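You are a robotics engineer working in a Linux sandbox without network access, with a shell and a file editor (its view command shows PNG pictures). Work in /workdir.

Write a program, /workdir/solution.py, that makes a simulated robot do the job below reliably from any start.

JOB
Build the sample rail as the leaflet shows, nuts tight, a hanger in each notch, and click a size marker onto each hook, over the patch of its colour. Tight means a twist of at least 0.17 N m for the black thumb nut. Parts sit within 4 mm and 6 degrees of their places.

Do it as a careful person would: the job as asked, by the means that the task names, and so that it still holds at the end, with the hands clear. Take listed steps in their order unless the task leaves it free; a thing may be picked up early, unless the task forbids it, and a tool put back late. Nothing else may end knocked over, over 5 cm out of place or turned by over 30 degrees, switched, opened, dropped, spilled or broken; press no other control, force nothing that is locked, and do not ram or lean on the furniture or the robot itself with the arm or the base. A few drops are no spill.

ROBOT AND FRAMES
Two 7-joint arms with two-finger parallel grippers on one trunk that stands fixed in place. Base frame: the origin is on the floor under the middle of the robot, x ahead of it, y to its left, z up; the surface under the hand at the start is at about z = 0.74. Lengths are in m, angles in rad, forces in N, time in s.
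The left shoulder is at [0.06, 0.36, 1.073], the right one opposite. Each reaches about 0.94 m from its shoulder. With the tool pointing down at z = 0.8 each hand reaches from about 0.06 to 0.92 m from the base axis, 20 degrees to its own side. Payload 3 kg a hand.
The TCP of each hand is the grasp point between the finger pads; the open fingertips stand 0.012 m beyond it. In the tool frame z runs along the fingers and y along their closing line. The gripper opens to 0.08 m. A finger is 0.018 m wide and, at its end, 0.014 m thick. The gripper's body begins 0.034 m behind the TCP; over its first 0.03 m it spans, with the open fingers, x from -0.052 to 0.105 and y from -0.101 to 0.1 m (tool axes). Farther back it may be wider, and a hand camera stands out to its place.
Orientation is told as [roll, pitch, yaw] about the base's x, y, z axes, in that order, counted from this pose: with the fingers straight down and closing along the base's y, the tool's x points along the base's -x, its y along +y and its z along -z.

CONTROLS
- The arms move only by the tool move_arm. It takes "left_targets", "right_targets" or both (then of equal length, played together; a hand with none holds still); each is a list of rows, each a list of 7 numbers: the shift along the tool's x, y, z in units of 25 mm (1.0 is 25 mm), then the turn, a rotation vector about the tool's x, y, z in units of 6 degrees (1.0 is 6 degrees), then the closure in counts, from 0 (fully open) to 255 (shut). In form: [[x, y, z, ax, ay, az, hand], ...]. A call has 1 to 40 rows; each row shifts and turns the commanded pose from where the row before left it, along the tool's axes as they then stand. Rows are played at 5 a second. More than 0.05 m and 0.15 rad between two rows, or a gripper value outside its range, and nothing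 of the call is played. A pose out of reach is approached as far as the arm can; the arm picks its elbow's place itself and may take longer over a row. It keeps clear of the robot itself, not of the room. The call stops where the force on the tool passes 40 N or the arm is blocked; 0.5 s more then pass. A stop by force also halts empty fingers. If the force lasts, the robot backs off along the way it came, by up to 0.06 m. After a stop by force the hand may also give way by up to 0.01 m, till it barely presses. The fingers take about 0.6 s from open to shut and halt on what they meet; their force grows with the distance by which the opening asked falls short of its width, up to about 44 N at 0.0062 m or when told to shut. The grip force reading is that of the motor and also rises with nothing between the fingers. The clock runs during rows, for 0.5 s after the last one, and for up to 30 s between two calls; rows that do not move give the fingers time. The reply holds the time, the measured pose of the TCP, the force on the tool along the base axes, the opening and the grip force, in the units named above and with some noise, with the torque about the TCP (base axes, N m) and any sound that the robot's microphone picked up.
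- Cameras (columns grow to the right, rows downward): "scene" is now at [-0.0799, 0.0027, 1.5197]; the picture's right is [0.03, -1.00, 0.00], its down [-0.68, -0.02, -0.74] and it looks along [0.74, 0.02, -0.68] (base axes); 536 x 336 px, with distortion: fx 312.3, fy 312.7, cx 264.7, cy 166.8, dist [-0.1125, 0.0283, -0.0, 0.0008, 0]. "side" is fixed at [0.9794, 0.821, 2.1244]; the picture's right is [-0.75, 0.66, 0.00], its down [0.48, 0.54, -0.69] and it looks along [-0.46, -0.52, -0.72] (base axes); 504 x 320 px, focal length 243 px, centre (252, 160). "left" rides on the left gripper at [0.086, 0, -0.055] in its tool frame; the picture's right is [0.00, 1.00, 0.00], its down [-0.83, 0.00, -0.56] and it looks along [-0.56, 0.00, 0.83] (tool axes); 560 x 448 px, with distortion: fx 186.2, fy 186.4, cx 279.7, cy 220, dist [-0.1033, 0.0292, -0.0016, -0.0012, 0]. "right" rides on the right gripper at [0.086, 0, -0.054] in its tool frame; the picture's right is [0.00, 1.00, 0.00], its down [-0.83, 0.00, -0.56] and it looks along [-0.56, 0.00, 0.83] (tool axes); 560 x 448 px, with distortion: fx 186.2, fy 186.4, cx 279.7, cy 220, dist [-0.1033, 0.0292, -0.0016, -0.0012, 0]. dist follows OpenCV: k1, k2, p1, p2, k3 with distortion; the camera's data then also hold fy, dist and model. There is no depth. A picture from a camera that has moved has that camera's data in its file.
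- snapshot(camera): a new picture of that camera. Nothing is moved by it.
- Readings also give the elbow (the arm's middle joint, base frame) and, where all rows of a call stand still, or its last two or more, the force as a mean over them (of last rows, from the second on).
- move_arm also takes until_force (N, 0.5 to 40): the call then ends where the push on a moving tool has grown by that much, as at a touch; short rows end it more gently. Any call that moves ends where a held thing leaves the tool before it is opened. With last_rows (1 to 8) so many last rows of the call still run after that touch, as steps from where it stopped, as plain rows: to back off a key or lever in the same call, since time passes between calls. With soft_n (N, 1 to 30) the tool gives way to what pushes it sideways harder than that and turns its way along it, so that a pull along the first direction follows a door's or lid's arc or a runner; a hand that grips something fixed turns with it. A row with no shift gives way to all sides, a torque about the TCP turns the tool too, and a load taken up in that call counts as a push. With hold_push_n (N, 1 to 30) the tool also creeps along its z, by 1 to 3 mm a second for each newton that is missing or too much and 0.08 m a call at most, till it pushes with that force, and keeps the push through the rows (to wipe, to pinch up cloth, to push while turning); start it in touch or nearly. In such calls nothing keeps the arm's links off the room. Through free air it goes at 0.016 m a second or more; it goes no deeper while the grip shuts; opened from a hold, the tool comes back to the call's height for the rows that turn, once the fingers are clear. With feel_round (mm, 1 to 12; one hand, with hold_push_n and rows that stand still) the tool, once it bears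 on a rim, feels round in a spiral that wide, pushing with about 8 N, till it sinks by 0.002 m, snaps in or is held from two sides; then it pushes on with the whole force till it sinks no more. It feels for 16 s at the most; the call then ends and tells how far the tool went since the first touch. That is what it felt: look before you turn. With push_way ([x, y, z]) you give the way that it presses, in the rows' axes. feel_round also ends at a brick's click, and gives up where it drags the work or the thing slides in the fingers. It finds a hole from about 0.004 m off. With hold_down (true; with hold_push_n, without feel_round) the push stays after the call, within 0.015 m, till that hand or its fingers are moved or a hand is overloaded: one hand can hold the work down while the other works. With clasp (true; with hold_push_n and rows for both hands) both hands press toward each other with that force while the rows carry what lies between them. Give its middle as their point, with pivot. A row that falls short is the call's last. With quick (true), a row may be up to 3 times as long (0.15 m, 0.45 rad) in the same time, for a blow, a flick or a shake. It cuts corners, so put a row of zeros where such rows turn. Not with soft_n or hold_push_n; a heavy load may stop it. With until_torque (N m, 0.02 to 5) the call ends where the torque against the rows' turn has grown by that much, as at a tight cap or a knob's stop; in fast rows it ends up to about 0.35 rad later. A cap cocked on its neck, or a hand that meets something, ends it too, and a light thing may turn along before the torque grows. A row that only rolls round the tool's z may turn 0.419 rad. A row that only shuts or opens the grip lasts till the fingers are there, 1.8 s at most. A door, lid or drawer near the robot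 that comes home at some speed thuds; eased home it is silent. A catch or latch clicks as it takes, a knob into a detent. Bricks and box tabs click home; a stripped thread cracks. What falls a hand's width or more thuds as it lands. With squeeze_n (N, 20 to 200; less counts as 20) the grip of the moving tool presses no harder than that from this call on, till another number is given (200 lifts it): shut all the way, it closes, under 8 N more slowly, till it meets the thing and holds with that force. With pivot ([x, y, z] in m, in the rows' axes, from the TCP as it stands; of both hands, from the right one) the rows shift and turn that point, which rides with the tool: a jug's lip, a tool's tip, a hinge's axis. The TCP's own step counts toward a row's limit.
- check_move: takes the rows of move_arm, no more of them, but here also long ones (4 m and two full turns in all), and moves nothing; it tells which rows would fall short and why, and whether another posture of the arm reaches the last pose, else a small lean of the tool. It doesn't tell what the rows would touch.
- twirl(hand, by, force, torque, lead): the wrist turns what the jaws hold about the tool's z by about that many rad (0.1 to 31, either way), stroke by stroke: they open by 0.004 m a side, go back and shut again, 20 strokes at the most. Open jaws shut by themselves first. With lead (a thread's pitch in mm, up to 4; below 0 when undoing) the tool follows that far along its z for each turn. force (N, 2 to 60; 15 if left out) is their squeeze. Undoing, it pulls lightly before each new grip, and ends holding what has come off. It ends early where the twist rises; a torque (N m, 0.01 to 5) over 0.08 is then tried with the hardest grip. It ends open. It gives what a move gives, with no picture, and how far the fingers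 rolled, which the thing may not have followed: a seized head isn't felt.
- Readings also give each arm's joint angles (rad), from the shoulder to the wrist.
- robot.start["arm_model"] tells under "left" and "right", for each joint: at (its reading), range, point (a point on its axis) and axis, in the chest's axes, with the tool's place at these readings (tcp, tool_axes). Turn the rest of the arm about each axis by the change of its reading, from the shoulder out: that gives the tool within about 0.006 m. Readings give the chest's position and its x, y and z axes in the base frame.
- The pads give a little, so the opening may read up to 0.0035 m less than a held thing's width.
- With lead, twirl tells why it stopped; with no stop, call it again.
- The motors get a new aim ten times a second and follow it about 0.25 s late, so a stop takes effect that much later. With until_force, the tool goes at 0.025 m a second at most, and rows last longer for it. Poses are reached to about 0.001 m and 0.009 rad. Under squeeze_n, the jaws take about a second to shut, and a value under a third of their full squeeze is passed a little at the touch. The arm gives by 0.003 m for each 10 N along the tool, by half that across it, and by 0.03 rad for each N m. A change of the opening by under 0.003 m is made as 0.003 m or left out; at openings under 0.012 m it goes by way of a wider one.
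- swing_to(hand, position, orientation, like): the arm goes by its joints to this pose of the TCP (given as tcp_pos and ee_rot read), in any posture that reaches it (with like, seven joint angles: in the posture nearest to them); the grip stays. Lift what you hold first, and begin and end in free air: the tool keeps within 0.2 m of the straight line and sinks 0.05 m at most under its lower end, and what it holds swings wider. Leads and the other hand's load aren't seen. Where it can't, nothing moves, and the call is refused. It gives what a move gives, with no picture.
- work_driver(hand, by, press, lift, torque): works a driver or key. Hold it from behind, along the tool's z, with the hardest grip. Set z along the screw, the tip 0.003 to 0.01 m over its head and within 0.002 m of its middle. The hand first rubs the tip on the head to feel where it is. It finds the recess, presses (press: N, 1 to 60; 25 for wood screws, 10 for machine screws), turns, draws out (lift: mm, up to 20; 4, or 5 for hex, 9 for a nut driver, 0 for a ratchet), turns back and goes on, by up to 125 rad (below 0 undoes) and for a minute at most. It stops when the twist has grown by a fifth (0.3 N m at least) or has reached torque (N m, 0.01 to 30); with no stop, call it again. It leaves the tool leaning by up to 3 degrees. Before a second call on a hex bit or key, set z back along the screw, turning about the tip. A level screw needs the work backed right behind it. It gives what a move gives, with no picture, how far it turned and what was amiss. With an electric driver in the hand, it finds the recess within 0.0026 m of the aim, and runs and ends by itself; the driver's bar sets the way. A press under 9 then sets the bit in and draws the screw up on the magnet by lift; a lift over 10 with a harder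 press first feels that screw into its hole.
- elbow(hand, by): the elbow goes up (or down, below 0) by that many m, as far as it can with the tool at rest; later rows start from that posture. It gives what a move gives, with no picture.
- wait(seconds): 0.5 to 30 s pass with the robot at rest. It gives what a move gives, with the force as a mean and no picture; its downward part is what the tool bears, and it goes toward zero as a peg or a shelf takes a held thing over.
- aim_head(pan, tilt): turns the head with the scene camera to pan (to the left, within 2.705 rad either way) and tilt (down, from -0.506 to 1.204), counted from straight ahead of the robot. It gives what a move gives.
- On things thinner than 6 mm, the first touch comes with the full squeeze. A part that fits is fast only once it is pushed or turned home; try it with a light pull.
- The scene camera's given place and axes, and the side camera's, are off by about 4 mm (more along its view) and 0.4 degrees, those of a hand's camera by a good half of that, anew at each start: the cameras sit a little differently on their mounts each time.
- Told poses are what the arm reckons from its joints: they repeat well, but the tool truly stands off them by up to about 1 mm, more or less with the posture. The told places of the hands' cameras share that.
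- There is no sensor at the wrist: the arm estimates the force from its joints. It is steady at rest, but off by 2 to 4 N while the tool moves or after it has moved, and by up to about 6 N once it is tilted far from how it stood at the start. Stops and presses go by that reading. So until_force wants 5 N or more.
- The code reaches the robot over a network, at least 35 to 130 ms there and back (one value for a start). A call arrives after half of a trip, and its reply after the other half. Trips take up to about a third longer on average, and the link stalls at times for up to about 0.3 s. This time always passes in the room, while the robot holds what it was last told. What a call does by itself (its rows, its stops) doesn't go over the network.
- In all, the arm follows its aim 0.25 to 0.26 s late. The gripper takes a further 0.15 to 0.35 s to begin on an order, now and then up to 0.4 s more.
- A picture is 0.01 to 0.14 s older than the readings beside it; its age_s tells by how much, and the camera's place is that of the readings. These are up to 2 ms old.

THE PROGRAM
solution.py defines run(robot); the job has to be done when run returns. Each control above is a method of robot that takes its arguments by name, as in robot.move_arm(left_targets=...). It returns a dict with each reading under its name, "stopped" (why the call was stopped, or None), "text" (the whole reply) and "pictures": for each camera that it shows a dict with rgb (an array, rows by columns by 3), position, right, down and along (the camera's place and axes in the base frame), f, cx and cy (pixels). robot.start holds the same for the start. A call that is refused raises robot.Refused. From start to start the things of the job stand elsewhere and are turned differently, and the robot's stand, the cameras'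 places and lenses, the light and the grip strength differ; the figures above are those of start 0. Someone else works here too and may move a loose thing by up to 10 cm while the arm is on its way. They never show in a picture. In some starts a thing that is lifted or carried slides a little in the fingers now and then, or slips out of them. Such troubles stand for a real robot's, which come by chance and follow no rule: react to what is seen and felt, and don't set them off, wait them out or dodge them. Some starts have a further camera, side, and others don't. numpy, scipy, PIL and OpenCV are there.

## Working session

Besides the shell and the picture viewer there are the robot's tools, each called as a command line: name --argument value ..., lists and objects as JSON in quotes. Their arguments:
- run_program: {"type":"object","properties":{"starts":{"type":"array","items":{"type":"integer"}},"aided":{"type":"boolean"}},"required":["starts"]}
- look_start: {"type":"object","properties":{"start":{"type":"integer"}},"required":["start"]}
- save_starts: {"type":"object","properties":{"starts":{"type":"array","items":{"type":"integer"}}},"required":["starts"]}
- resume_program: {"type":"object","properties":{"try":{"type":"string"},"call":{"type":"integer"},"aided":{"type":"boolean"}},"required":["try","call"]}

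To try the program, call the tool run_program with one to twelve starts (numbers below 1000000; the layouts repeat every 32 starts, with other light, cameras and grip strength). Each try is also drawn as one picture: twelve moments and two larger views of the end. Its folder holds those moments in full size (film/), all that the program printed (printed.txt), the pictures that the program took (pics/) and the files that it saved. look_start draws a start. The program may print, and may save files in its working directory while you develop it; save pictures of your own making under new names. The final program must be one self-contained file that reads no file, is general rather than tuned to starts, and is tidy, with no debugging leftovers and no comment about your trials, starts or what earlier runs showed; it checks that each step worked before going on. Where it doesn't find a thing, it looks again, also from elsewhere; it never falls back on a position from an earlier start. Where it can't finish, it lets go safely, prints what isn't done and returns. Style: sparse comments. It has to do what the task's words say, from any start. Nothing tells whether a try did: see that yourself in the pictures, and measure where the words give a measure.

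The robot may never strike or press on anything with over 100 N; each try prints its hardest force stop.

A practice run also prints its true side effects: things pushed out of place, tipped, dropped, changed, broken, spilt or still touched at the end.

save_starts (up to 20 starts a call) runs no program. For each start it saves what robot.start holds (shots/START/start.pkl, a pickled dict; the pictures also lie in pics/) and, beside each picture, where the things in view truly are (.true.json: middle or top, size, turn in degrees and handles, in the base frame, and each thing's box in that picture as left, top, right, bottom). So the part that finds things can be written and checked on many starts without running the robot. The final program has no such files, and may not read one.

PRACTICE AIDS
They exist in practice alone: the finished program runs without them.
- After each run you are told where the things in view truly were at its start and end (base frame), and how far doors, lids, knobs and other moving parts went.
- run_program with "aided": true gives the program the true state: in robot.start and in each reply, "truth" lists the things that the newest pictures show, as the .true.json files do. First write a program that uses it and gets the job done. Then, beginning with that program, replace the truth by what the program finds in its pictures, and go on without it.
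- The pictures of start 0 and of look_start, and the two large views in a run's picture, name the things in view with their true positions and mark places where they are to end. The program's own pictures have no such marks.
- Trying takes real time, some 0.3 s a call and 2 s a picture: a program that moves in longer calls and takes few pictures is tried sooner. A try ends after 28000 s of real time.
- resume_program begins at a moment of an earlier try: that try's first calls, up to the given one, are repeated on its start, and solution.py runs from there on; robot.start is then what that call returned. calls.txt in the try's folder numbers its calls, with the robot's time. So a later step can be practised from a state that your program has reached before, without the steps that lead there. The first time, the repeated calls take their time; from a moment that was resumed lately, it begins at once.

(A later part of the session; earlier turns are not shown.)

View /workdir/tmp/a.png

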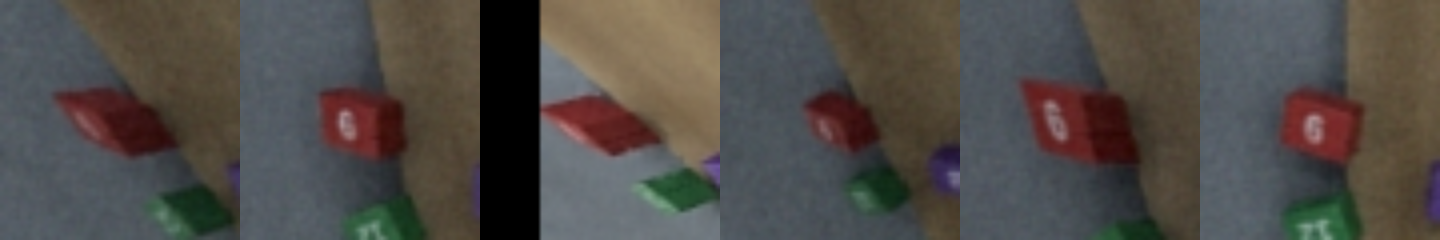

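```bash
cd /workdir && wc -l src/*.py && cat src/10_geometry.py
```

```text
  234 src/10_geometry.py
  154 src/20_views.py
  207 src/25_finding.py
  181 src/30_arms.py
  246 src/40_scene.py
  360 src/50_handling.py
   96 src/60_foot.py
  395 src/70_job.py
 1873 total
"""Builds the sample rail: foot, posts, notched rail, thumb nuts, hangers and size markers."""
import collections
import itertools

import cv2
import numpy as np
from scipy import fft, ndimage
from scipy.optimize import linear_sum_assignment
from scipy.spatial import ConvexHull
from scipy.spatial.transform import Rotation

MM = 0.001
DEG = np.pi / 180
X, Y, Z = np.eye(3)
TOOL_DOWN = np.diag([-1.0, 1.0, -1.0])
TABLE = 0.74


class Trouble(Exception):
    """A step did not work."""


class Missing(Trouble):
    def __init__(self, thing):
        super().__init__(f'the {thing.name} is not where it should be')
        self.thing = thing


# ---------------------------------------------------------------- poses (4 x 4 matrices)

def rot(vector):
    return cv2.Rodrigues(np.asarray(vector, float))[0]


def rotvec(matrix):
    return Rotation.from_matrix(matrix[:3, :3]).as_rotvec()


def frame(place=(0, 0, 0), axes=np.eye(3)):
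    pose = np.eye(4)
    pose[:3, :3], pose[:3, 3] = axes, place
    return pose


def shift(x=0.0, y=0.0, z=0.0):
    return frame((x, y, z))


def turn(axis, angle):
    return frame(axes=rot(np.asarray(axis) * angle))


def flat(x, y, z, yaw):
    return frame((x, y, z), rot(Z * yaw))


def inv(pose):
    return frame(-pose[:3, :3].T @ pose[:3, 3], pose[:3, :3].T)


def apply(pose, points):
    return np.asarray(points) @ pose[:3, :3].T + pose[:3, 3]


def unit(vectors):
    vectors = np.asarray(vectors, float)
    return vectors / np.maximum(np.linalg.norm(vectors, axis=-1, keepdims=True), 1e-12)


def wrap(angle, period=2 * np.pi):
    return (angle + period / 2) % period - period / 2


def heading(vector):
    return np.arctan2(vector[1], vector[0])


def angle_between(a, b):
    return np.arccos(np.clip(unit(a) @ unit(b), -1, 1))


def aligning(a, b):
    """The least rotation that takes direction a to b."""
    return rot(unit(np.cross(a, b)) * angle_between(a, b))


def distance(a, b):
    return np.linalg.norm(a[:3, 3] - b[:3, 3])


def tool_pose(place, yaw=0.0, pitch=0.0):
    return frame(place, rot(Z * yaw) @ rot(Y * pitch) @ TOOL_DOWN)


# ---------------------------------------------------------------- shapes of the parts (given in mm)

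def box(xs, ys, zs):
    return np.array(list(itertools.product(xs, ys, zs)), float)


def ring(radius, z, x=0.0, sides=12):
    a = np.linspace(0, 2 * np.pi, sides + 1)
    return np.c_[x + radius * np.cos(a), radius * np.sin(a), np.full(sides + 1, z)]


def drum(radius, bottom, top, x=0.0):
    return np.r_[ring(radius, bottom, x), ring(radius, top, x)]


def slab(outline, thickness):
    return np.array([(x, y, z) for x, z in outline for y in (-thickness / 2, thickness / 2)], float)


def square(x, y, z, half_x, half_y):
    return [(x + i * half_x, y + j * half_y, z) for i, j in ((-1, -1), (1, -1), (1, 1), (-1, 1), (-1, -1))]


class Shape:
    """A union of convex solids and of lines drawn on them, with sample points along all edges."""

    def __init__(self, solids, lines=(), step=2.0):
        hulls = [ConvexHull(np.asarray(s, float) * MM) for s in solids]
        self.planes = [np.unique(h.equations.round(7), axis=0) for h in hulls]
        self.solids = [h.points[h.vertices] for h in hulls]
        self.corners = np.concatenate(self.solids or [np.zeros((1, 3))])
        self.middle, self.half = (self.corners.min(0) + self.corners.max(0)) / 2, np.ptp(self.corners, axis=0) / 2
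        self.radius = np.linalg.norm(self.half)
        self.step = step * MM
        rows = []
        for k, hull in enumerate(hulls):
            for i, neighbours in enumerate(hull.neighbors):
                for j in neighbours[neighbours > i]:
                    normals = hull.equations[[i, j], :3]
                    if normals[0] @ normals[1] < 0.99:
                        ends = hull.points[np.intersect1d(hull.simplices[i], hull.simplices[j])]
                        edge = self._samples(*ends, normals)
                        for other in self.planes[:k] + self.planes[k + 1:]:
                            edge = edge[(edge[:, :3] @ other[:, :3].T + other[:, 3]).max(1) > 0.05 * MM]
                        rows.append(edge)
        for line in lines:
            line = np.asarray(line, float) * MM
            rows += [self._samples(a, b, np.zeros((2, 3))) for a, b in zip(line, line[1:])]
        rows = np.concatenate(rows)
        self.points, self.tangents, self.normals = rows[:, :3], rows[:, 3:6], rows[:, 6:].reshape(-1, 2, 3)
        self.sharp = (self.normals[:, 0] * self.normals[:, 1]).sum(1) < 0.6

    def _samples(self, a, b, normals):
        n = max(1, round(np.linalg.norm(b - a) / self.step))
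        points = a + np.outer((np.arange(n) + 0.5) / n, b - a)
        return np.c_[points, np.tile(np.r_[(b - a) / n, normals.ravel()], (n, 1))]

    def gap(self, points):
        """A lower bound of each point's distance from the shape, below 0 inside."""
        return np.min([(points @ p[:, :3].T + p[:, 3]).max(-1) for p in self.planes], axis=0)

    def least_gap(self, points, enough):
        near = (np.abs(points - self.middle) < self.half + enough).all(1)
        return self.gap(points[near]).min(initial=enough) if near.any() else enough

    def hides(self, points, eye, margin):
        """Which of the points the shape, grown by margin, hides from the eye."""
        hidden = np.zeros(len(points), bool)
        if np.linalg.norm(np.cross(unit(points - eye), self.middle - eye), axis=1).min(initial=9) > self.radius + margin:
            return hidden
        for p in self.planes:
            near = points @ p[:, :3].T + p[:, 3] - margin
            rate = (eye - points) @ p[:, :3].T + 1e-12
            enter = np.where(rate < 0, -near / rate, 0).max(1)
            leave = np.where(rate > 0, -near / rate, 1).min(1)
            hidden |= enter < leave
        return hidden


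SOCKET_X, SOCKET_TOP, PLATE_TOP = 148 * MM, 39 * MM, 10 * MM
POST_LENGTH, STUD_LENGTH, EYE_HEIGHT, NOTCH_FLOOR = 160 * MM, 26 * MM, 14 * MM, 14 * MM
NUT_HEIGHT, BOARD_TOP, RIB_TOP = 12 * MM, 8 * MM, 16 * MM
HANGER_DROP, HANGER_PITCH = 116 * MM, 36 * MM
NOTCHES = (np.arange(6) - 2.5) * 40 * MM
PATCHES = np.array([(x, -46 * MM, PLATE_TOP) for x in NOTCHES])

FOOT = Shape([box((-172, 172), (-60, 60), (0, 10))]
             + [box((x - 13.5, x + 13.5), (-13.5, 13.5), (10, 39)) for x in (-148, 148)],
             [square(x / MM, -46, 10, 9.5, 8.5) for x in NOTCHES], step=3)
POST = Shape([box((-9, 9), (-9, 9), (0, 160)), drum(2.5, 160, 186)])
RAIL = Shape([box((-137, 137), (-4.2, 4.2), (0, 14))]
             + [box((x - 11, x + 11), (-9, 9), (0, 14)) for x in (-148, 148)]
             + [slab([(x - 15, 14), (x + 15, 14), (x + 10, 18), (x - 10, 18)], 8) for x in range(-120, 121, 40)],
             [ring(4.2, z, x) for x in (-148, 148) for z in (0, 14)])
NUT = Shape([drum(12.2, -6, 6)], [ring(3, z) for z in (-6, 6)])
MARKER = Shape([box((-14, 14), (-8, 8), (-10, 10))], step=1.5)
HANGER = Shape([slab(outline, 7) for outline in (
    [(-116, -116), (116, -116), (117, -109), (-117, -109)],
    [(-19, -61), (19, -61), (19, -49.5), (-19, -49.5)],
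    [(-10, -49.5), (4, -49.5), (-8, -26), (-17, -26)],
    [(-17, -26), (-8, -26), (-5.5, 0), (-13.5, 0)],
    [(-13.5, 0), (13.5, 0), (12, 6), (-12, 6)],
    [(5.5, 0), (13.5, 0), (14, -12), (8, -14)],
    *([(s * 19, -61), (s * 19, -49.5), (s * 117, -85), (s * 112, -95)] for s in (-1, 1)),
    *([(s * 117, -85), (s * 120, -94), (s * 117, -109), (s * 112, -109), (s * 112, -95)] for s in (-1, 1)))]
    + [slab([(-8, 6), (8, 6), (6, 13), (-6, 13)], 3)])
HANGER_CORE = np.concatenate([np.linspace((a, 0, b), (c, 0, d), n) for a, b, c, d, n in (
    (-114, -112, 114, -112, 13), (-114, -92, -19, -56, 7), (114, -92, 19, -56, 7), (-2, -52, -12, -26, 3),
    (-11, -14, -9, 2, 2), (0, 4, 10, -8, 2))]) * MM
BOARD = Shape([box((-165, 165), (-105, 105), (0, 8))]
              + [box((x - 4, x + 4), (y, 95), (8, 16)) for x, y in ((-100, -42), (0, -42), (100, 61))], step=4)
RACK = Shape([box((-125, 125), (-111, 111), (0, 8))], step=6)
LEAFLET = Shape([box((0, 3), (-211, 211), (0, 300))], step=8)
CLUTTER = Shape([box((-20, 200), (215, 700), (0, 100))], step=10)
EDGE = Shape([], [[(0, -400, 0), (0, 400, 0)]], step=6)
PADS = Shape([], [[(9.9, s * 42.6, 7.8), (9.9, s * 48.5, 7.8), (9.9, s * 48.5, -5.7), (-8.1, s * 48.5, -5.7),
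                   (-8.1, s * 40.6, -5.7)] for s in (-1, 1)], step=1)
FINGER = Shape([box((-10, 10), (0, 13.5), (-7, 11.5)),
                np.r_[box((-10, 10), (8, 14), (-7,)), box((-11, 11), (10, 27), (-25, -34))]])
PALM = Shape([box((-23, 23), (-102, 102), (-120, -34)), box((-52, -23), (-17, 17), (-85, -44)),
              drum(45, -260, -120)], step=5)
CAMERA = Shape([slab([(89, -48), (108, -70), (92, -86), (72, -62)], 28),
                slab([(80, -64), (80, -80), (23, -104), (23, -90)], 14)], step=4)
FOREARM = Shape([drum(52, -55, 130)[:, [0, 2, 1]], np.r_[box((-48, 48), (55, 125), (0,)), drum(60, 200, 390)]], step=15)


def gripper(pose, gap):
    """The gripper's pieces with their poses; the camera comes last."""
    return [(FINGER, pose @ shift(y=gap / 2)), (FINGER, pose @ turn(Z, np.pi) @ shift(y=gap / 2)),
            (PALM, pose), (CAMERA, pose)]


def resting(shape, attitude, level):
    """The shape's pose with its middle over the origin and its underside `level` above the table."""
    pose = attitude @ frame(-shape.middle)
    return shift(z=TABLE + level - apply(pose, shape.corners)[:, 2].min()) @ pose


def turned_about(point, rotation, pose):
    return frame(point, rotation) @ frame(-point) @ pose
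```

```bash
cd /workdir && cat src/20_views.py src/25_finding.py
```

```text
# ---------------------------------------------------------------- pictures

COLOURS = ('yellow', 'orange', 'red', 'purple', 'blue', 'green')
# log(red / green) and log(blue / green)
TINTS = dict(yellow=(0.18, -0.95), orange=(0.5, -0.62), red=(1.0, -0.1), purple=(0.32, 0.55), blue=(-0.47, 0.47),
             green=(-0.63, -0.5), wood=(0.19, -0.32), grey=(0.0, 0.0))
FATTENING = 0.4
FAT = [0]  #dev


class View:
    """A picture with its camera. `blocks` lists (shape, pose) of what rides in front of the lens."""

    def __init__(self, picture, mount=np.eye(4), blocks=()):
        u, _, v = np.linalg.svd(np.array([picture['right'], picture['down'], picture['along']], float).T)
        self.told = frame(picture['position'], u @ v)
        self.pose = self.told @ mount
        self.focal = np.array([picture['f'], picture.get('fy', picture['f'])], float)
        self.centre = np.array([picture['cx'], picture['cy']]) - 0.5
        self.lens = np.array(picture.get('dist', np.zeros(5)), float)
        self.rgb = np.asarray(picture['rgb'], np.float32)
        self.size = np.array(self.rgb.shape[1::-1])
        self.blocks = list(blocks)
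        smooth, level = (cv2.GaussianBlur(self.rgb, (0, 0), blur) for blur in (0.6, 4))
        self.slopes = [cv2.Scharr(smooth, cv2.CV_32F, *d) / (32 * (level + 20)) for d in ((1, 0), (0, 1))]
        self.grain = max(3 * np.median(np.linalg.norm(self.slopes[0], axis=2)), 0.02)
        tint = np.log((smooth[..., ::2] + 8) / (smooth[..., 1:2] + 8))
        tint -= np.median(tint[np.linalg.norm(tint, axis=2) < 0.2], axis=0)
        self.tints = np.linalg.norm(tint[:, :, None] - np.float32(list(TINTS.values())), axis=3).argmin(2)

    @property
    def eye(self):
        return self.pose[:3, 3]

    def pixels(self, points, pose=None):
        q = apply(inv(self.pose if pose is None else pose), points)
        x, y = np.moveaxis(np.clip(q[..., :2] / np.maximum(q[..., 2:], 1e-4), -3, 3), -1, 0)
        k1, k2, p1, p2, k3 = self.lens
        r = x * x + y * y
        radial = 1 + r * (k1 + r * (k2 + r * k3))
        return np.stack([x * radial + 2 * p1 * x * y + p2 * (r + 2 * x * x),
                         y * radial + p1 * (r + 2 * y * y) + 2 * p2 * x * y], -1) * self.focal + self.centre

    def sees(self, points, others=()):
        uv = self.pixels(points)
        seen = (uv > 3).all(1) & (uv < self.size - 4).all(1) & (apply(inv(self.pose), points)[:, 2] > 0.01)
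        for shape, pose in [*self.blocks, *others]:
            back = inv(pose)
            seen[seen] = ~shape.hides(apply(back, points[seen]), apply(back, self.eye), 0.7 * MM)
        return seen

    def read(self, image, uv):
        uv = uv.astype(np.float32)
        return cv2.remap(image, uv[..., 0], uv[..., 1], cv2.INTER_LINEAR, borderMode=cv2.BORDER_REPLICATE)

    def colours(self, points):
        return self.read(self.rgb, self.pixels(points))

    def mask(self, tint):
        return np.float32(self.tints == list(TINTS).index(tint))

    def covered(self, pieces):
        image = np.zeros(self.rgb.shape[:2], np.uint8)
        for shape, pose in pieces:
            for solid in shape.solids:
                uv = self.pixels(apply(pose, (solid[:, None] + solid).reshape(-1, 3) / 2))
                cv2.fillConvexPoly(image, cv2.convexHull(uv.astype(np.int32)), 1)
        return cv2.dilate(image, np.ones((5, 5))) > 0

    def white_bars(self):
        shade = cv2.GaussianBlur(self.rgb.min(2), (0, 0), 0.7)
        shade /= np.median(shade)
        return np.clip(cv2.morphologyEx(shade, cv2.MORPH_TOPHAT, np.ones((13, 13))) / 0.25, 0, 1) * np.clip((shade - 0.8) / 0.4, 0, 1)

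    def edges(self, uv, normals, reach):
        """Offsets and strengths (0 to 1) of the clearest edges along each normal."""
        offsets = np.arange(-reach - 1, reach + 1.1, 0.5)
        line = uv[:, None] + offsets[None, :, None] * normals[:, None]
        gx, gy = (self.read(s, line) for s in self.slopes)
        nx, ny = normals[:, 0, None, None], normals[:, 1, None, None]
        rise = np.linalg.norm(gx * nx + gy * ny, axis=2)
        clear = np.maximum(rise - np.linalg.norm(gy * nx - gx * ny, axis=2), 0)[:, 2:-2]
        before, here, after = rise[:, :-4], rise[:, 2:-2], rise[:, 4:]
        peak = (here >= rise[:, 1:-3]) & (here > rise[:, 3:-1]) & (here > (before + after) / 2)
        exact = offsets[2:-2] + np.clip((after - before) / (2 * (2 * here - before - after) + 1e-9), -0.6, 0.6)
        strength = peak * clear ** 2 / (clear ** 2 + 2 * self.grain ** 2)
        best = np.argsort(-strength, axis=1)[:, :8]
        return np.take_along_axis(exact, best, 1), np.take_along_axis(strength, best, 1)


def outline(shape, pose, view, others=()):
    """The shape's edge points in a view, their normals in the picture, their weights, which way is out
    (0 for an inner edge), and which are not hidden."""
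    eye = apply(inv(pose), view.eye)
    facing = (shape.normals * unit(eye - shape.points)[:, None]).sum(2) >= 0
    rim = facing[:, 0] != facing[:, 1]
    keep = rim | (facing.all(1) & shape.sharp)
    keep[keep] = ~shape.hides(shape.points[keep], eye, -0.05 * MM)
    keep[keep] = view.sees(apply(pose, shape.points[keep]))
    points = shape.points[keep]
    step, out = (view.pixels(apply(pose, points + way / 2)) - view.pixels(apply(pose, points - way / 2))
                 for way in (shape.tangents[keep], shape.normals[keep].sum(1) * MM))
    normals, weights = unit(step) @ [[0, 1], [-1, 0]], np.minimum(np.linalg.norm(step, axis=1) / 3, 1.5)
    return points, normals, weights, rim[keep] * np.sign((out * normals).sum(1)), view.sees(apply(pose, points), others)


def fit(shape, start, views, shifts, turns, axes=None, others=(), tries=120):
    """The pose near `start` whose edges match the views best, and the share of its edges that match.

    shifts (mm) and turns (degrees) tell how far off `start` may be, along and about `axes`
    (by default the base axes, at the shape's middle). A seventh unknown is how much a picture fattens the shape.
    """
    axes = frame(apply(start, shape.middle)) if axes is None else axes
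    spread = np.r_[np.broadcast_to(shifts, 3) * MM, np.broadcast_to(turns, 3) * DEG, 0]
    random = np.random.default_rng(0)
    state, score = np.zeros(7), 0.0

    def posed(d):
        return axes @ frame(d[:3] * spread[:3], rot(d[3:6] * spread[3:6])) @ inv(axes) @ start

    for scatter, count in ((1.0, tries), (0.25, tries // 4), (0.0, 1), (0.0, 1)):
        poses = [posed(state + 0.01 * d) for d in np.r_[np.zeros((1, 7)), np.eye(6, 7)]]
        found, total = [], 5
        for view in views:
            *parts, free = outline(shape, poses[0], view, others)
            total += parts[2] @ np.where(free, 1, 0.3)
            stride = 1 + free.sum() // 400 if scatter else 1
            points, normals, weights, out = (part[free][::stride] for part in parts)
            if len(points):
                uv = np.array([view.pixels(apply(p, points)) for p in poses])
                rates = ((uv[1:] - uv[0]) * normals).sum(2).T / 0.01
                reach = int(np.clip(2.5 * scatter * np.percentile(np.linalg.norm(rates, axis=1), 90), 4, 50))
                found.append((np.c_[rates, FATTENING * out], weights * stride, *view.edges(uv[0], normals, reach)))
        if not found:
            return start, 0.0
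        rates, weights, offsets, strengths = (np.concatenate(a).astype(np.float32) for a in zip(*found))
        steps = random.uniform(-1.7, 1.7, (count, 7)) * scatter * (spread > 0)
        steps[0] = 0
        widest = np.clip(0.3 * scatter * np.median(np.linalg.norm(rates, axis=1)), 1.0, 5.0)
        outer = (rates[:, :, None] * rates[:, None, :]).reshape(-1, 49)
        for blur in np.geomspace(widest, 0.7, 9):
            miss = offsets - (steps.astype(np.float32) @ rates.T)[:, :, None]
            match = strengths * np.exp(miss * miss * np.float32(-0.5 / blur ** 2))
            share = match * (weights / (match.sum(2) + 0.15))[:, :, None] * np.float32(0.25 / blur ** 2)
            normal = (share.sum(2) @ outer).reshape(-1, 7, 7) + np.eye(7)
            steps = np.linalg.solve(normal, ((share * offsets).sum(2) @ rates - state)[:, :, None])[:, :, 0]
        miss = offsets - (steps @ rates.T)[:, :, None]
        scores = (strengths * np.exp(-0.5 * miss ** 2)).max(2) @ weights / total
        best = np.argmax(scores - 0.005 * ((state + steps) ** 2).sum(1))
        state, score = np.r_[(state + steps[best])[:6], 0], scores[best]
        FAT[0] = steps[best][6] * FATTENING  #dev
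    return posed(state), score


# ---------------------------------------------------------------- finding things

def camera_mount(pictures, lens):
    """How a hand's camera sits off its told place, from the open finger pads in its pictures."""
    still = dict(pictures[0], position=lens[:3, 3], right=lens[:3, 0], down=lens[:3, 1], along=lens[:3, 2],
                 rgb=np.median([p['rgb'] for p in pictures], axis=0))
    view = View(still)
    pad = view.colours(np.array([[(4 * MM, y, -3 * MM) for y in (-45 * MM, 45 * MM)]])).mean()
    rough, _ = fit(PADS, np.eye(4), [View(dict(still, rgb=np.minimum(still['rgb'], 1.5 * pad + 10)))], 3, 0)
    exact, _ = fit(PADS, rough, [view], 0.5, 0)
    return frame(-lens[:3, :3].T @ exact[:3, 3])


class Grid:
    """Square cells over a piece of the table."""

    def __init__(self, low, high, cell):
        self.low, self.cell = np.array(low, float), cell
        self.xy = np.stack(np.meshgrid(*(np.arange(a, b, cell) for a, b in zip(low, high)), indexing='ij'), -1)
        self.shape = self.xy.shape[:2]

    def at(self, z):
        return np.dstack([self.xy, np.full(self.shape, z)])

    def seen(self, view, z, others=()):
        points = self.at(z)[::4, ::4]
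        seen = view.sees(points.reshape(-1, 3), others).reshape(points.shape[:2])
        return cv2.resize(seen.astype(np.float32), self.shape[::-1]) > 0.99

    def peaks(self, scores, apart, count):
        """The cells of the highest local maxima."""
        cells = np.argwhere((scores == ndimage.maximum_filter(scores, 2 * int(apart / self.cell) + 1)) & (scores > 0))
        return [tuple(c) for c in cells[np.argsort(-scores[tuple(cells.T)])[:count]]]

    def merge(self, views, z, measure, others=()):
        """The mean of a measure over the views that show each cell."""
        points, seen = self.at(z), [self.seen(view, z, others) for view in views]
        return sum(s * measure(view, view.pixels(points)) for s, view in zip(seen, views)) / (sum(seen) + 0.3)

    def match(self, field, places, weights, yaws, count, spins=0):
        """Where weighted places (complex numbers) cover the most of a field, as poses at height 0."""
        spectrum, scores = fft.fft2(field), []
        for spin in np.exp(1j * np.asarray(yaws)):
            cells, stamp = np.round(places * spin / self.cell), np.zeros(self.shape, complex)
            np.add.at(stamp, (cells.real.astype(int) % self.shape[0], cells.imag.astype(int) % self.shape[1]),
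                      weights * spin ** spins)
            scores.append(np.float32(fft.ifft2(spectrum * fft.fft2(stamp).conj()).real))
        best = np.argmax(scores, axis=0)
        return [flat(*self.xy[c], 0, yaws[best[c]]) for c in self.peaks(np.max(scores, axis=0), 12 * MM, count)]


def edge_field(view, uv):
    """Clearness and doubled direction of the edges in a resampled picture, as complex numbers."""
    image = np.log(cv2.GaussianBlur(view.read(view.rgb, uv), (0, 0), 0.8) + 20)
    field = ((np.gradient(image, axis=0) + 1j * np.gradient(image, axis=1)) ** 2).sum(2)
    return field / (np.abs(field) + 0.08 ** 2)


def dark_field(view, uv):
    return np.log(110 / (view.read(view.rgb, uv).max(2) + 10))


def tint_field(tint):
    return lambda view, uv: view.read(view.mask(tint), uv)


def search_edges(shape, rest, views, grid, yaws, count, others=(), level=None, within=1):
    """Likely poses of a shape that lies as in `rest` but for its place and yaw, by the edges of its upper side."""
    points, along = apply(rest, shape.points), unit(shape.tangents @ rest[:3, :3].T)
    keep = (np.abs(along[:, 2]) < 0.7) & (((shape.normals @ rest[2, :3]).max(1) > 0.4) | ~shape.normals.any((1, 2)))
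    level = np.median(points[keep, 2]) if level is None else level
    keep &= np.abs(points[:, 2] - level) < 4.5 * MM
    places, directions = points[keep, :2] @ [1, 1j], along[keep, :2] @ [1, 1j]
    field = grid.merge(views, level, edge_field, others) * within
    return [pose @ rest for pose in grid.match(field, places, -directions ** 2, np.asarray(yaws) * DEG, count, 2)]


def search_patch(field, grid, half, rim, yaws, count):
    """Likely poses of a rectangle within which a field is high, and low on a rim around it."""
    places = Grid(-np.add(half, rim), np.add(half, rim), grid.cell).xy.reshape(-1, 2) + grid.cell / 2
    inside = (np.abs(places) < half).all(1)
    return grid.match(field, places @ [1, 1j], inside / inside.sum() - ~inside / (~inside).sum(), np.asarray(yaws) * DEG, count)


def search_space(core, views, images, grid, count):
    """Likely poses, in any attitude, of a thin thing whose core points fall where the images are high."""
    volume = np.dstack([sum(grid.seen(view, z) * view.read(image, view.pixels(grid.at(z))) for view, image in zip(views, images))
                        for z in TABLE + grid.cell * np.arange(60)])
    volume = np.pad(np.maximum(volume, -0.5), 1, constant_values=-0.5)
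    corner, random = np.r_[grid.low, TABLE] - grid.cell, np.random.default_rng(0)
    seeds = corner + grid.cell * np.argwhere(volume >= 0.45 * volume.max())
    axes = Rotation.random(100000, random)
    core = core - (middle := core.mean(0))
    places = random.choice(seeds, len(axes)) - axes.apply(random.choice(core, len(axes)))
    for stage, size in enumerate(np.geomspace(3, 0.3, 24)):
        if stage % 6 == 0:
            field = ndimage.gaussian_filter(ndimage.maximum_filter(volume, int(size) | 1), 0.6 * size)
        cells = (places[:, None] + core @ axes.as_matrix().transpose(0, 2, 1) - corner) / grid.cell + 0.5
        scores = field[tuple(np.clip(cells, 0, np.subtract(field.shape, 1)).astype(int).transpose(2, 0, 1))].mean(1)
        best = scores.reshape(-1, 8 if stage else 1).argmax(1) + np.arange(0, len(scores), 8 if stage else 1)
        best = best[np.argsort(-scores[best])[:int(2000 * 0.87 ** stage)]].repeat(8)
        jitter = size * random.normal(size=(len(best), 6)) * (np.arange(len(best)) % 8 > 0)[:, None]
        places, axes = places[best] + 2 * MM * jitter[:, :3], Rotation.from_rotvec(0.04 * jitter[:, 3:]) * axes[best]
    poses = []
    for pose in (frame(places[k], axes[k].as_matrix()) @ frame(-middle) for k in range(0, len(places), 8)):
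        if all(np.abs(apply(pose, core) - apply(other, core)).max() > 15 * MM for other in poses):
            poses.append(pose)
    return poses[:count]


def best_fit(shape, starts, views, shifts, turns, others=()):
    return max((fit(shape, start, views, shifts, turns, others=others, tries=40) for start in starts),
               key=lambda found: found[1], default=(None, 0.0))


def marker_guesses(colour, place, views):
    """Poses near `place` in which a marker's outline matches the blots of its colour."""
    angles = np.arange(24) * 15 * DEG
    ways, blots = np.array([np.cos(angles), np.sin(angles)]), []
    for view in views:
        centre, size = view.pixels(place), view.focal[0] / np.linalg.norm(place - view.eye) * MM
        labels, _ = ndimage.label(cv2.morphologyEx(view.mask(colour), cv2.MORPH_OPEN, np.ones((3, 3))))
        cells = np.argwhere(labels)[:, ::-1]
        ids, away = labels[labels > 0], np.linalg.norm(cells - centre, axis=1) / size
        cells = cells[np.isin(ids, ids[away < 12]) & (away < 40)]
        if len(cells) > (8 * size) ** 2 and view.sees(place + MARKER.corners).all():
            blots.append((view, size, (cells @ ways).max(0) + 1.5))
    if not blots:
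        return []
    axes = Rotation.from_matrix([rot(Z * yaw) @ rot(a * 90 * DEG) for a in (Z, X, Y) for yaw in angles[:12]])
    places, core = np.tile(place, (len(axes), 1)), MARKER.corners - 1.5 * MM * np.sign(MARKER.corners)
    for k in range(16):
        arms = core @ axes.as_matrix().transpose(0, 2, 1)
        nudged = places[:, None] + arms + np.array([0 * arms, *(0 * arms + MM * a for a in np.eye(3)),
                                                    *(np.cross(0.05 * a, arms) for a in np.eye(3))])
        reach = np.concatenate([((view.pixels(nudged) @ ways).max(2) - edge) / size + 1 for view, size, edge in blots], 2)
        miss, rates = reach[0], (reach[1:] - reach[0]).transpose(1, 0, 2)
        weights = 1 / (1 + (miss / np.where(miss > 0, 1, 2) / max(1, 4 - k / 2)) ** 2)
        stiffness = np.diag([0.1, 0.1, 0.5, *[30 if k < 6 else 1] * 2, 0.1])
        step = -np.linalg.solve((rates * weights[:, None]) @ rates.transpose(0, 2, 1) + stiffness,
                                rates @ (weights * miss)[:, :, None])[:, :, 0]
        places, axes = places + MM * step[:, :3], Rotation.from_rotvec(0.05 * step[:, 3:]) * axes
    costs = np.minimum(np.abs(miss), 3).mean(1)
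    guesses = []
    for k in np.argsort(costs):
        if all(np.abs(np.diag(axes[k].as_matrix().T @ g[:3, :3])).min() < 0.97 for g in guesses):
            guesses.append(frame(places[k], axes[k].as_matrix()))
    return guesses[:5]


def face_shades(pose, views, axis, sign):
    """For each view of a marker's face: its weight, and the brightness of the middle's extremes against the rim."""
    half = MARKER.corners.max(0)
    long, short = (k for k in range(3) if k != axis)
    points = np.zeros((11, 11, 3))
    points[..., axis] = sign * half[axis]
    points[..., long], points[..., short] = np.meshgrid(np.linspace(-0.6, 0.6, 11) * half[long],
                                                        np.linspace(-0.8, 0.8, 11) * half[short])
    points = apply(pose, points)
    for view in views:
        sight = view.eye - points[5, 5]
        facing = sign * pose[:3, axis] @ unit(sight)
        if facing > 0.25 and view.sees(points[5]).all():
            shade = view.colours(points)
            rim = max(np.median(shade[row], axis=0).sum() for row in (0, -1))
            yield (facing * 0.12 / np.linalg.norm(sight)) ** 2, np.median(shade[3:8].sum(2), axis=1).min() / rim, \
                np.percentile(shade[2:9].min(2), 90) * 3 / rim


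def fit_marker(colour, place, views, others=()):
    """A marker's pose with its slot along -z, how well it matches, and how clearly the slot's side shows."""
    found = []
    for guess in marker_guesses(colour, place, views):
        pose, score = fit(MARKER, guess, views, 1, 4, others=others, tries=40)
        digits = [(weight, (white > 0.9) == (axis == 1)) for axis in range(3) for sign in (-1, 1)
                  for weight, _, white in face_shades(pose, views, axis, sign)]
        agree = sum(w * ok for w, ok in digits) / (sum(w for w, _ in digits) + 1e-6)
        slot = sum(-sign * weight * np.clip((0.78 - dark) / 0.15, -1, 1) for sign in (-1, 1)
                   for weight, dark, _ in face_shades(pose, views, 2, sign))
        found.append((score + 0.2 * (agree - 1), pose if slot > 0 else pose @ turn(X, np.pi), abs(slot)))
    score, pose, slot = max(found, key=lambda f: f[0], default=(0.0, None, 0.0))
    return pose, score, slot


def nearest(views, place, others):
    return sorted((v for v in views if v.sees(place[None], others)[0]), key=lambda v: np.linalg.norm(v.eye - place))[:3]


def fit_nut(place, views, others=()):
    """A nut near `place`, level, leaning or on edge; what isn't black gets no score."""
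    starts = [frame(place, rot(a * 18 * DEG)) for a in (0 * X, X, -X, Y, -Y)]
    standing = [flat(*place, yaw * DEG) @ turn(X, 90 * DEG) for yaw in range(0, 180, 30)]
    pose, score = best_fit(NUT, starts, views, 4.5, (6, 6, 0), others)
    on_edge, rival = best_fit(NUT, standing, views, 4.5, (0, 0, 10), others)
    if rival > score + 0.05:
        pose, score = on_edge, rival
    body = apply(pose, ring(8, 0) * MM)[None]
    shades = [np.median(v.colours(body).max(2)) / np.median(v.rgb) for v in nearest(views, pose[:3, 3], others)]
    return pose, score * (np.median(shades or 1) < 0.65)


def fit_hanger(pose, views, others=()):
    """A hanger that stands on its bar near `pose`, upright or leaning."""
    bar = pose @ shift(z=-HANGER_DROP)
    return fit(HANGER, pose, views, (3, 1.5, 0.5), (5, 0, 1), bar, others)
```

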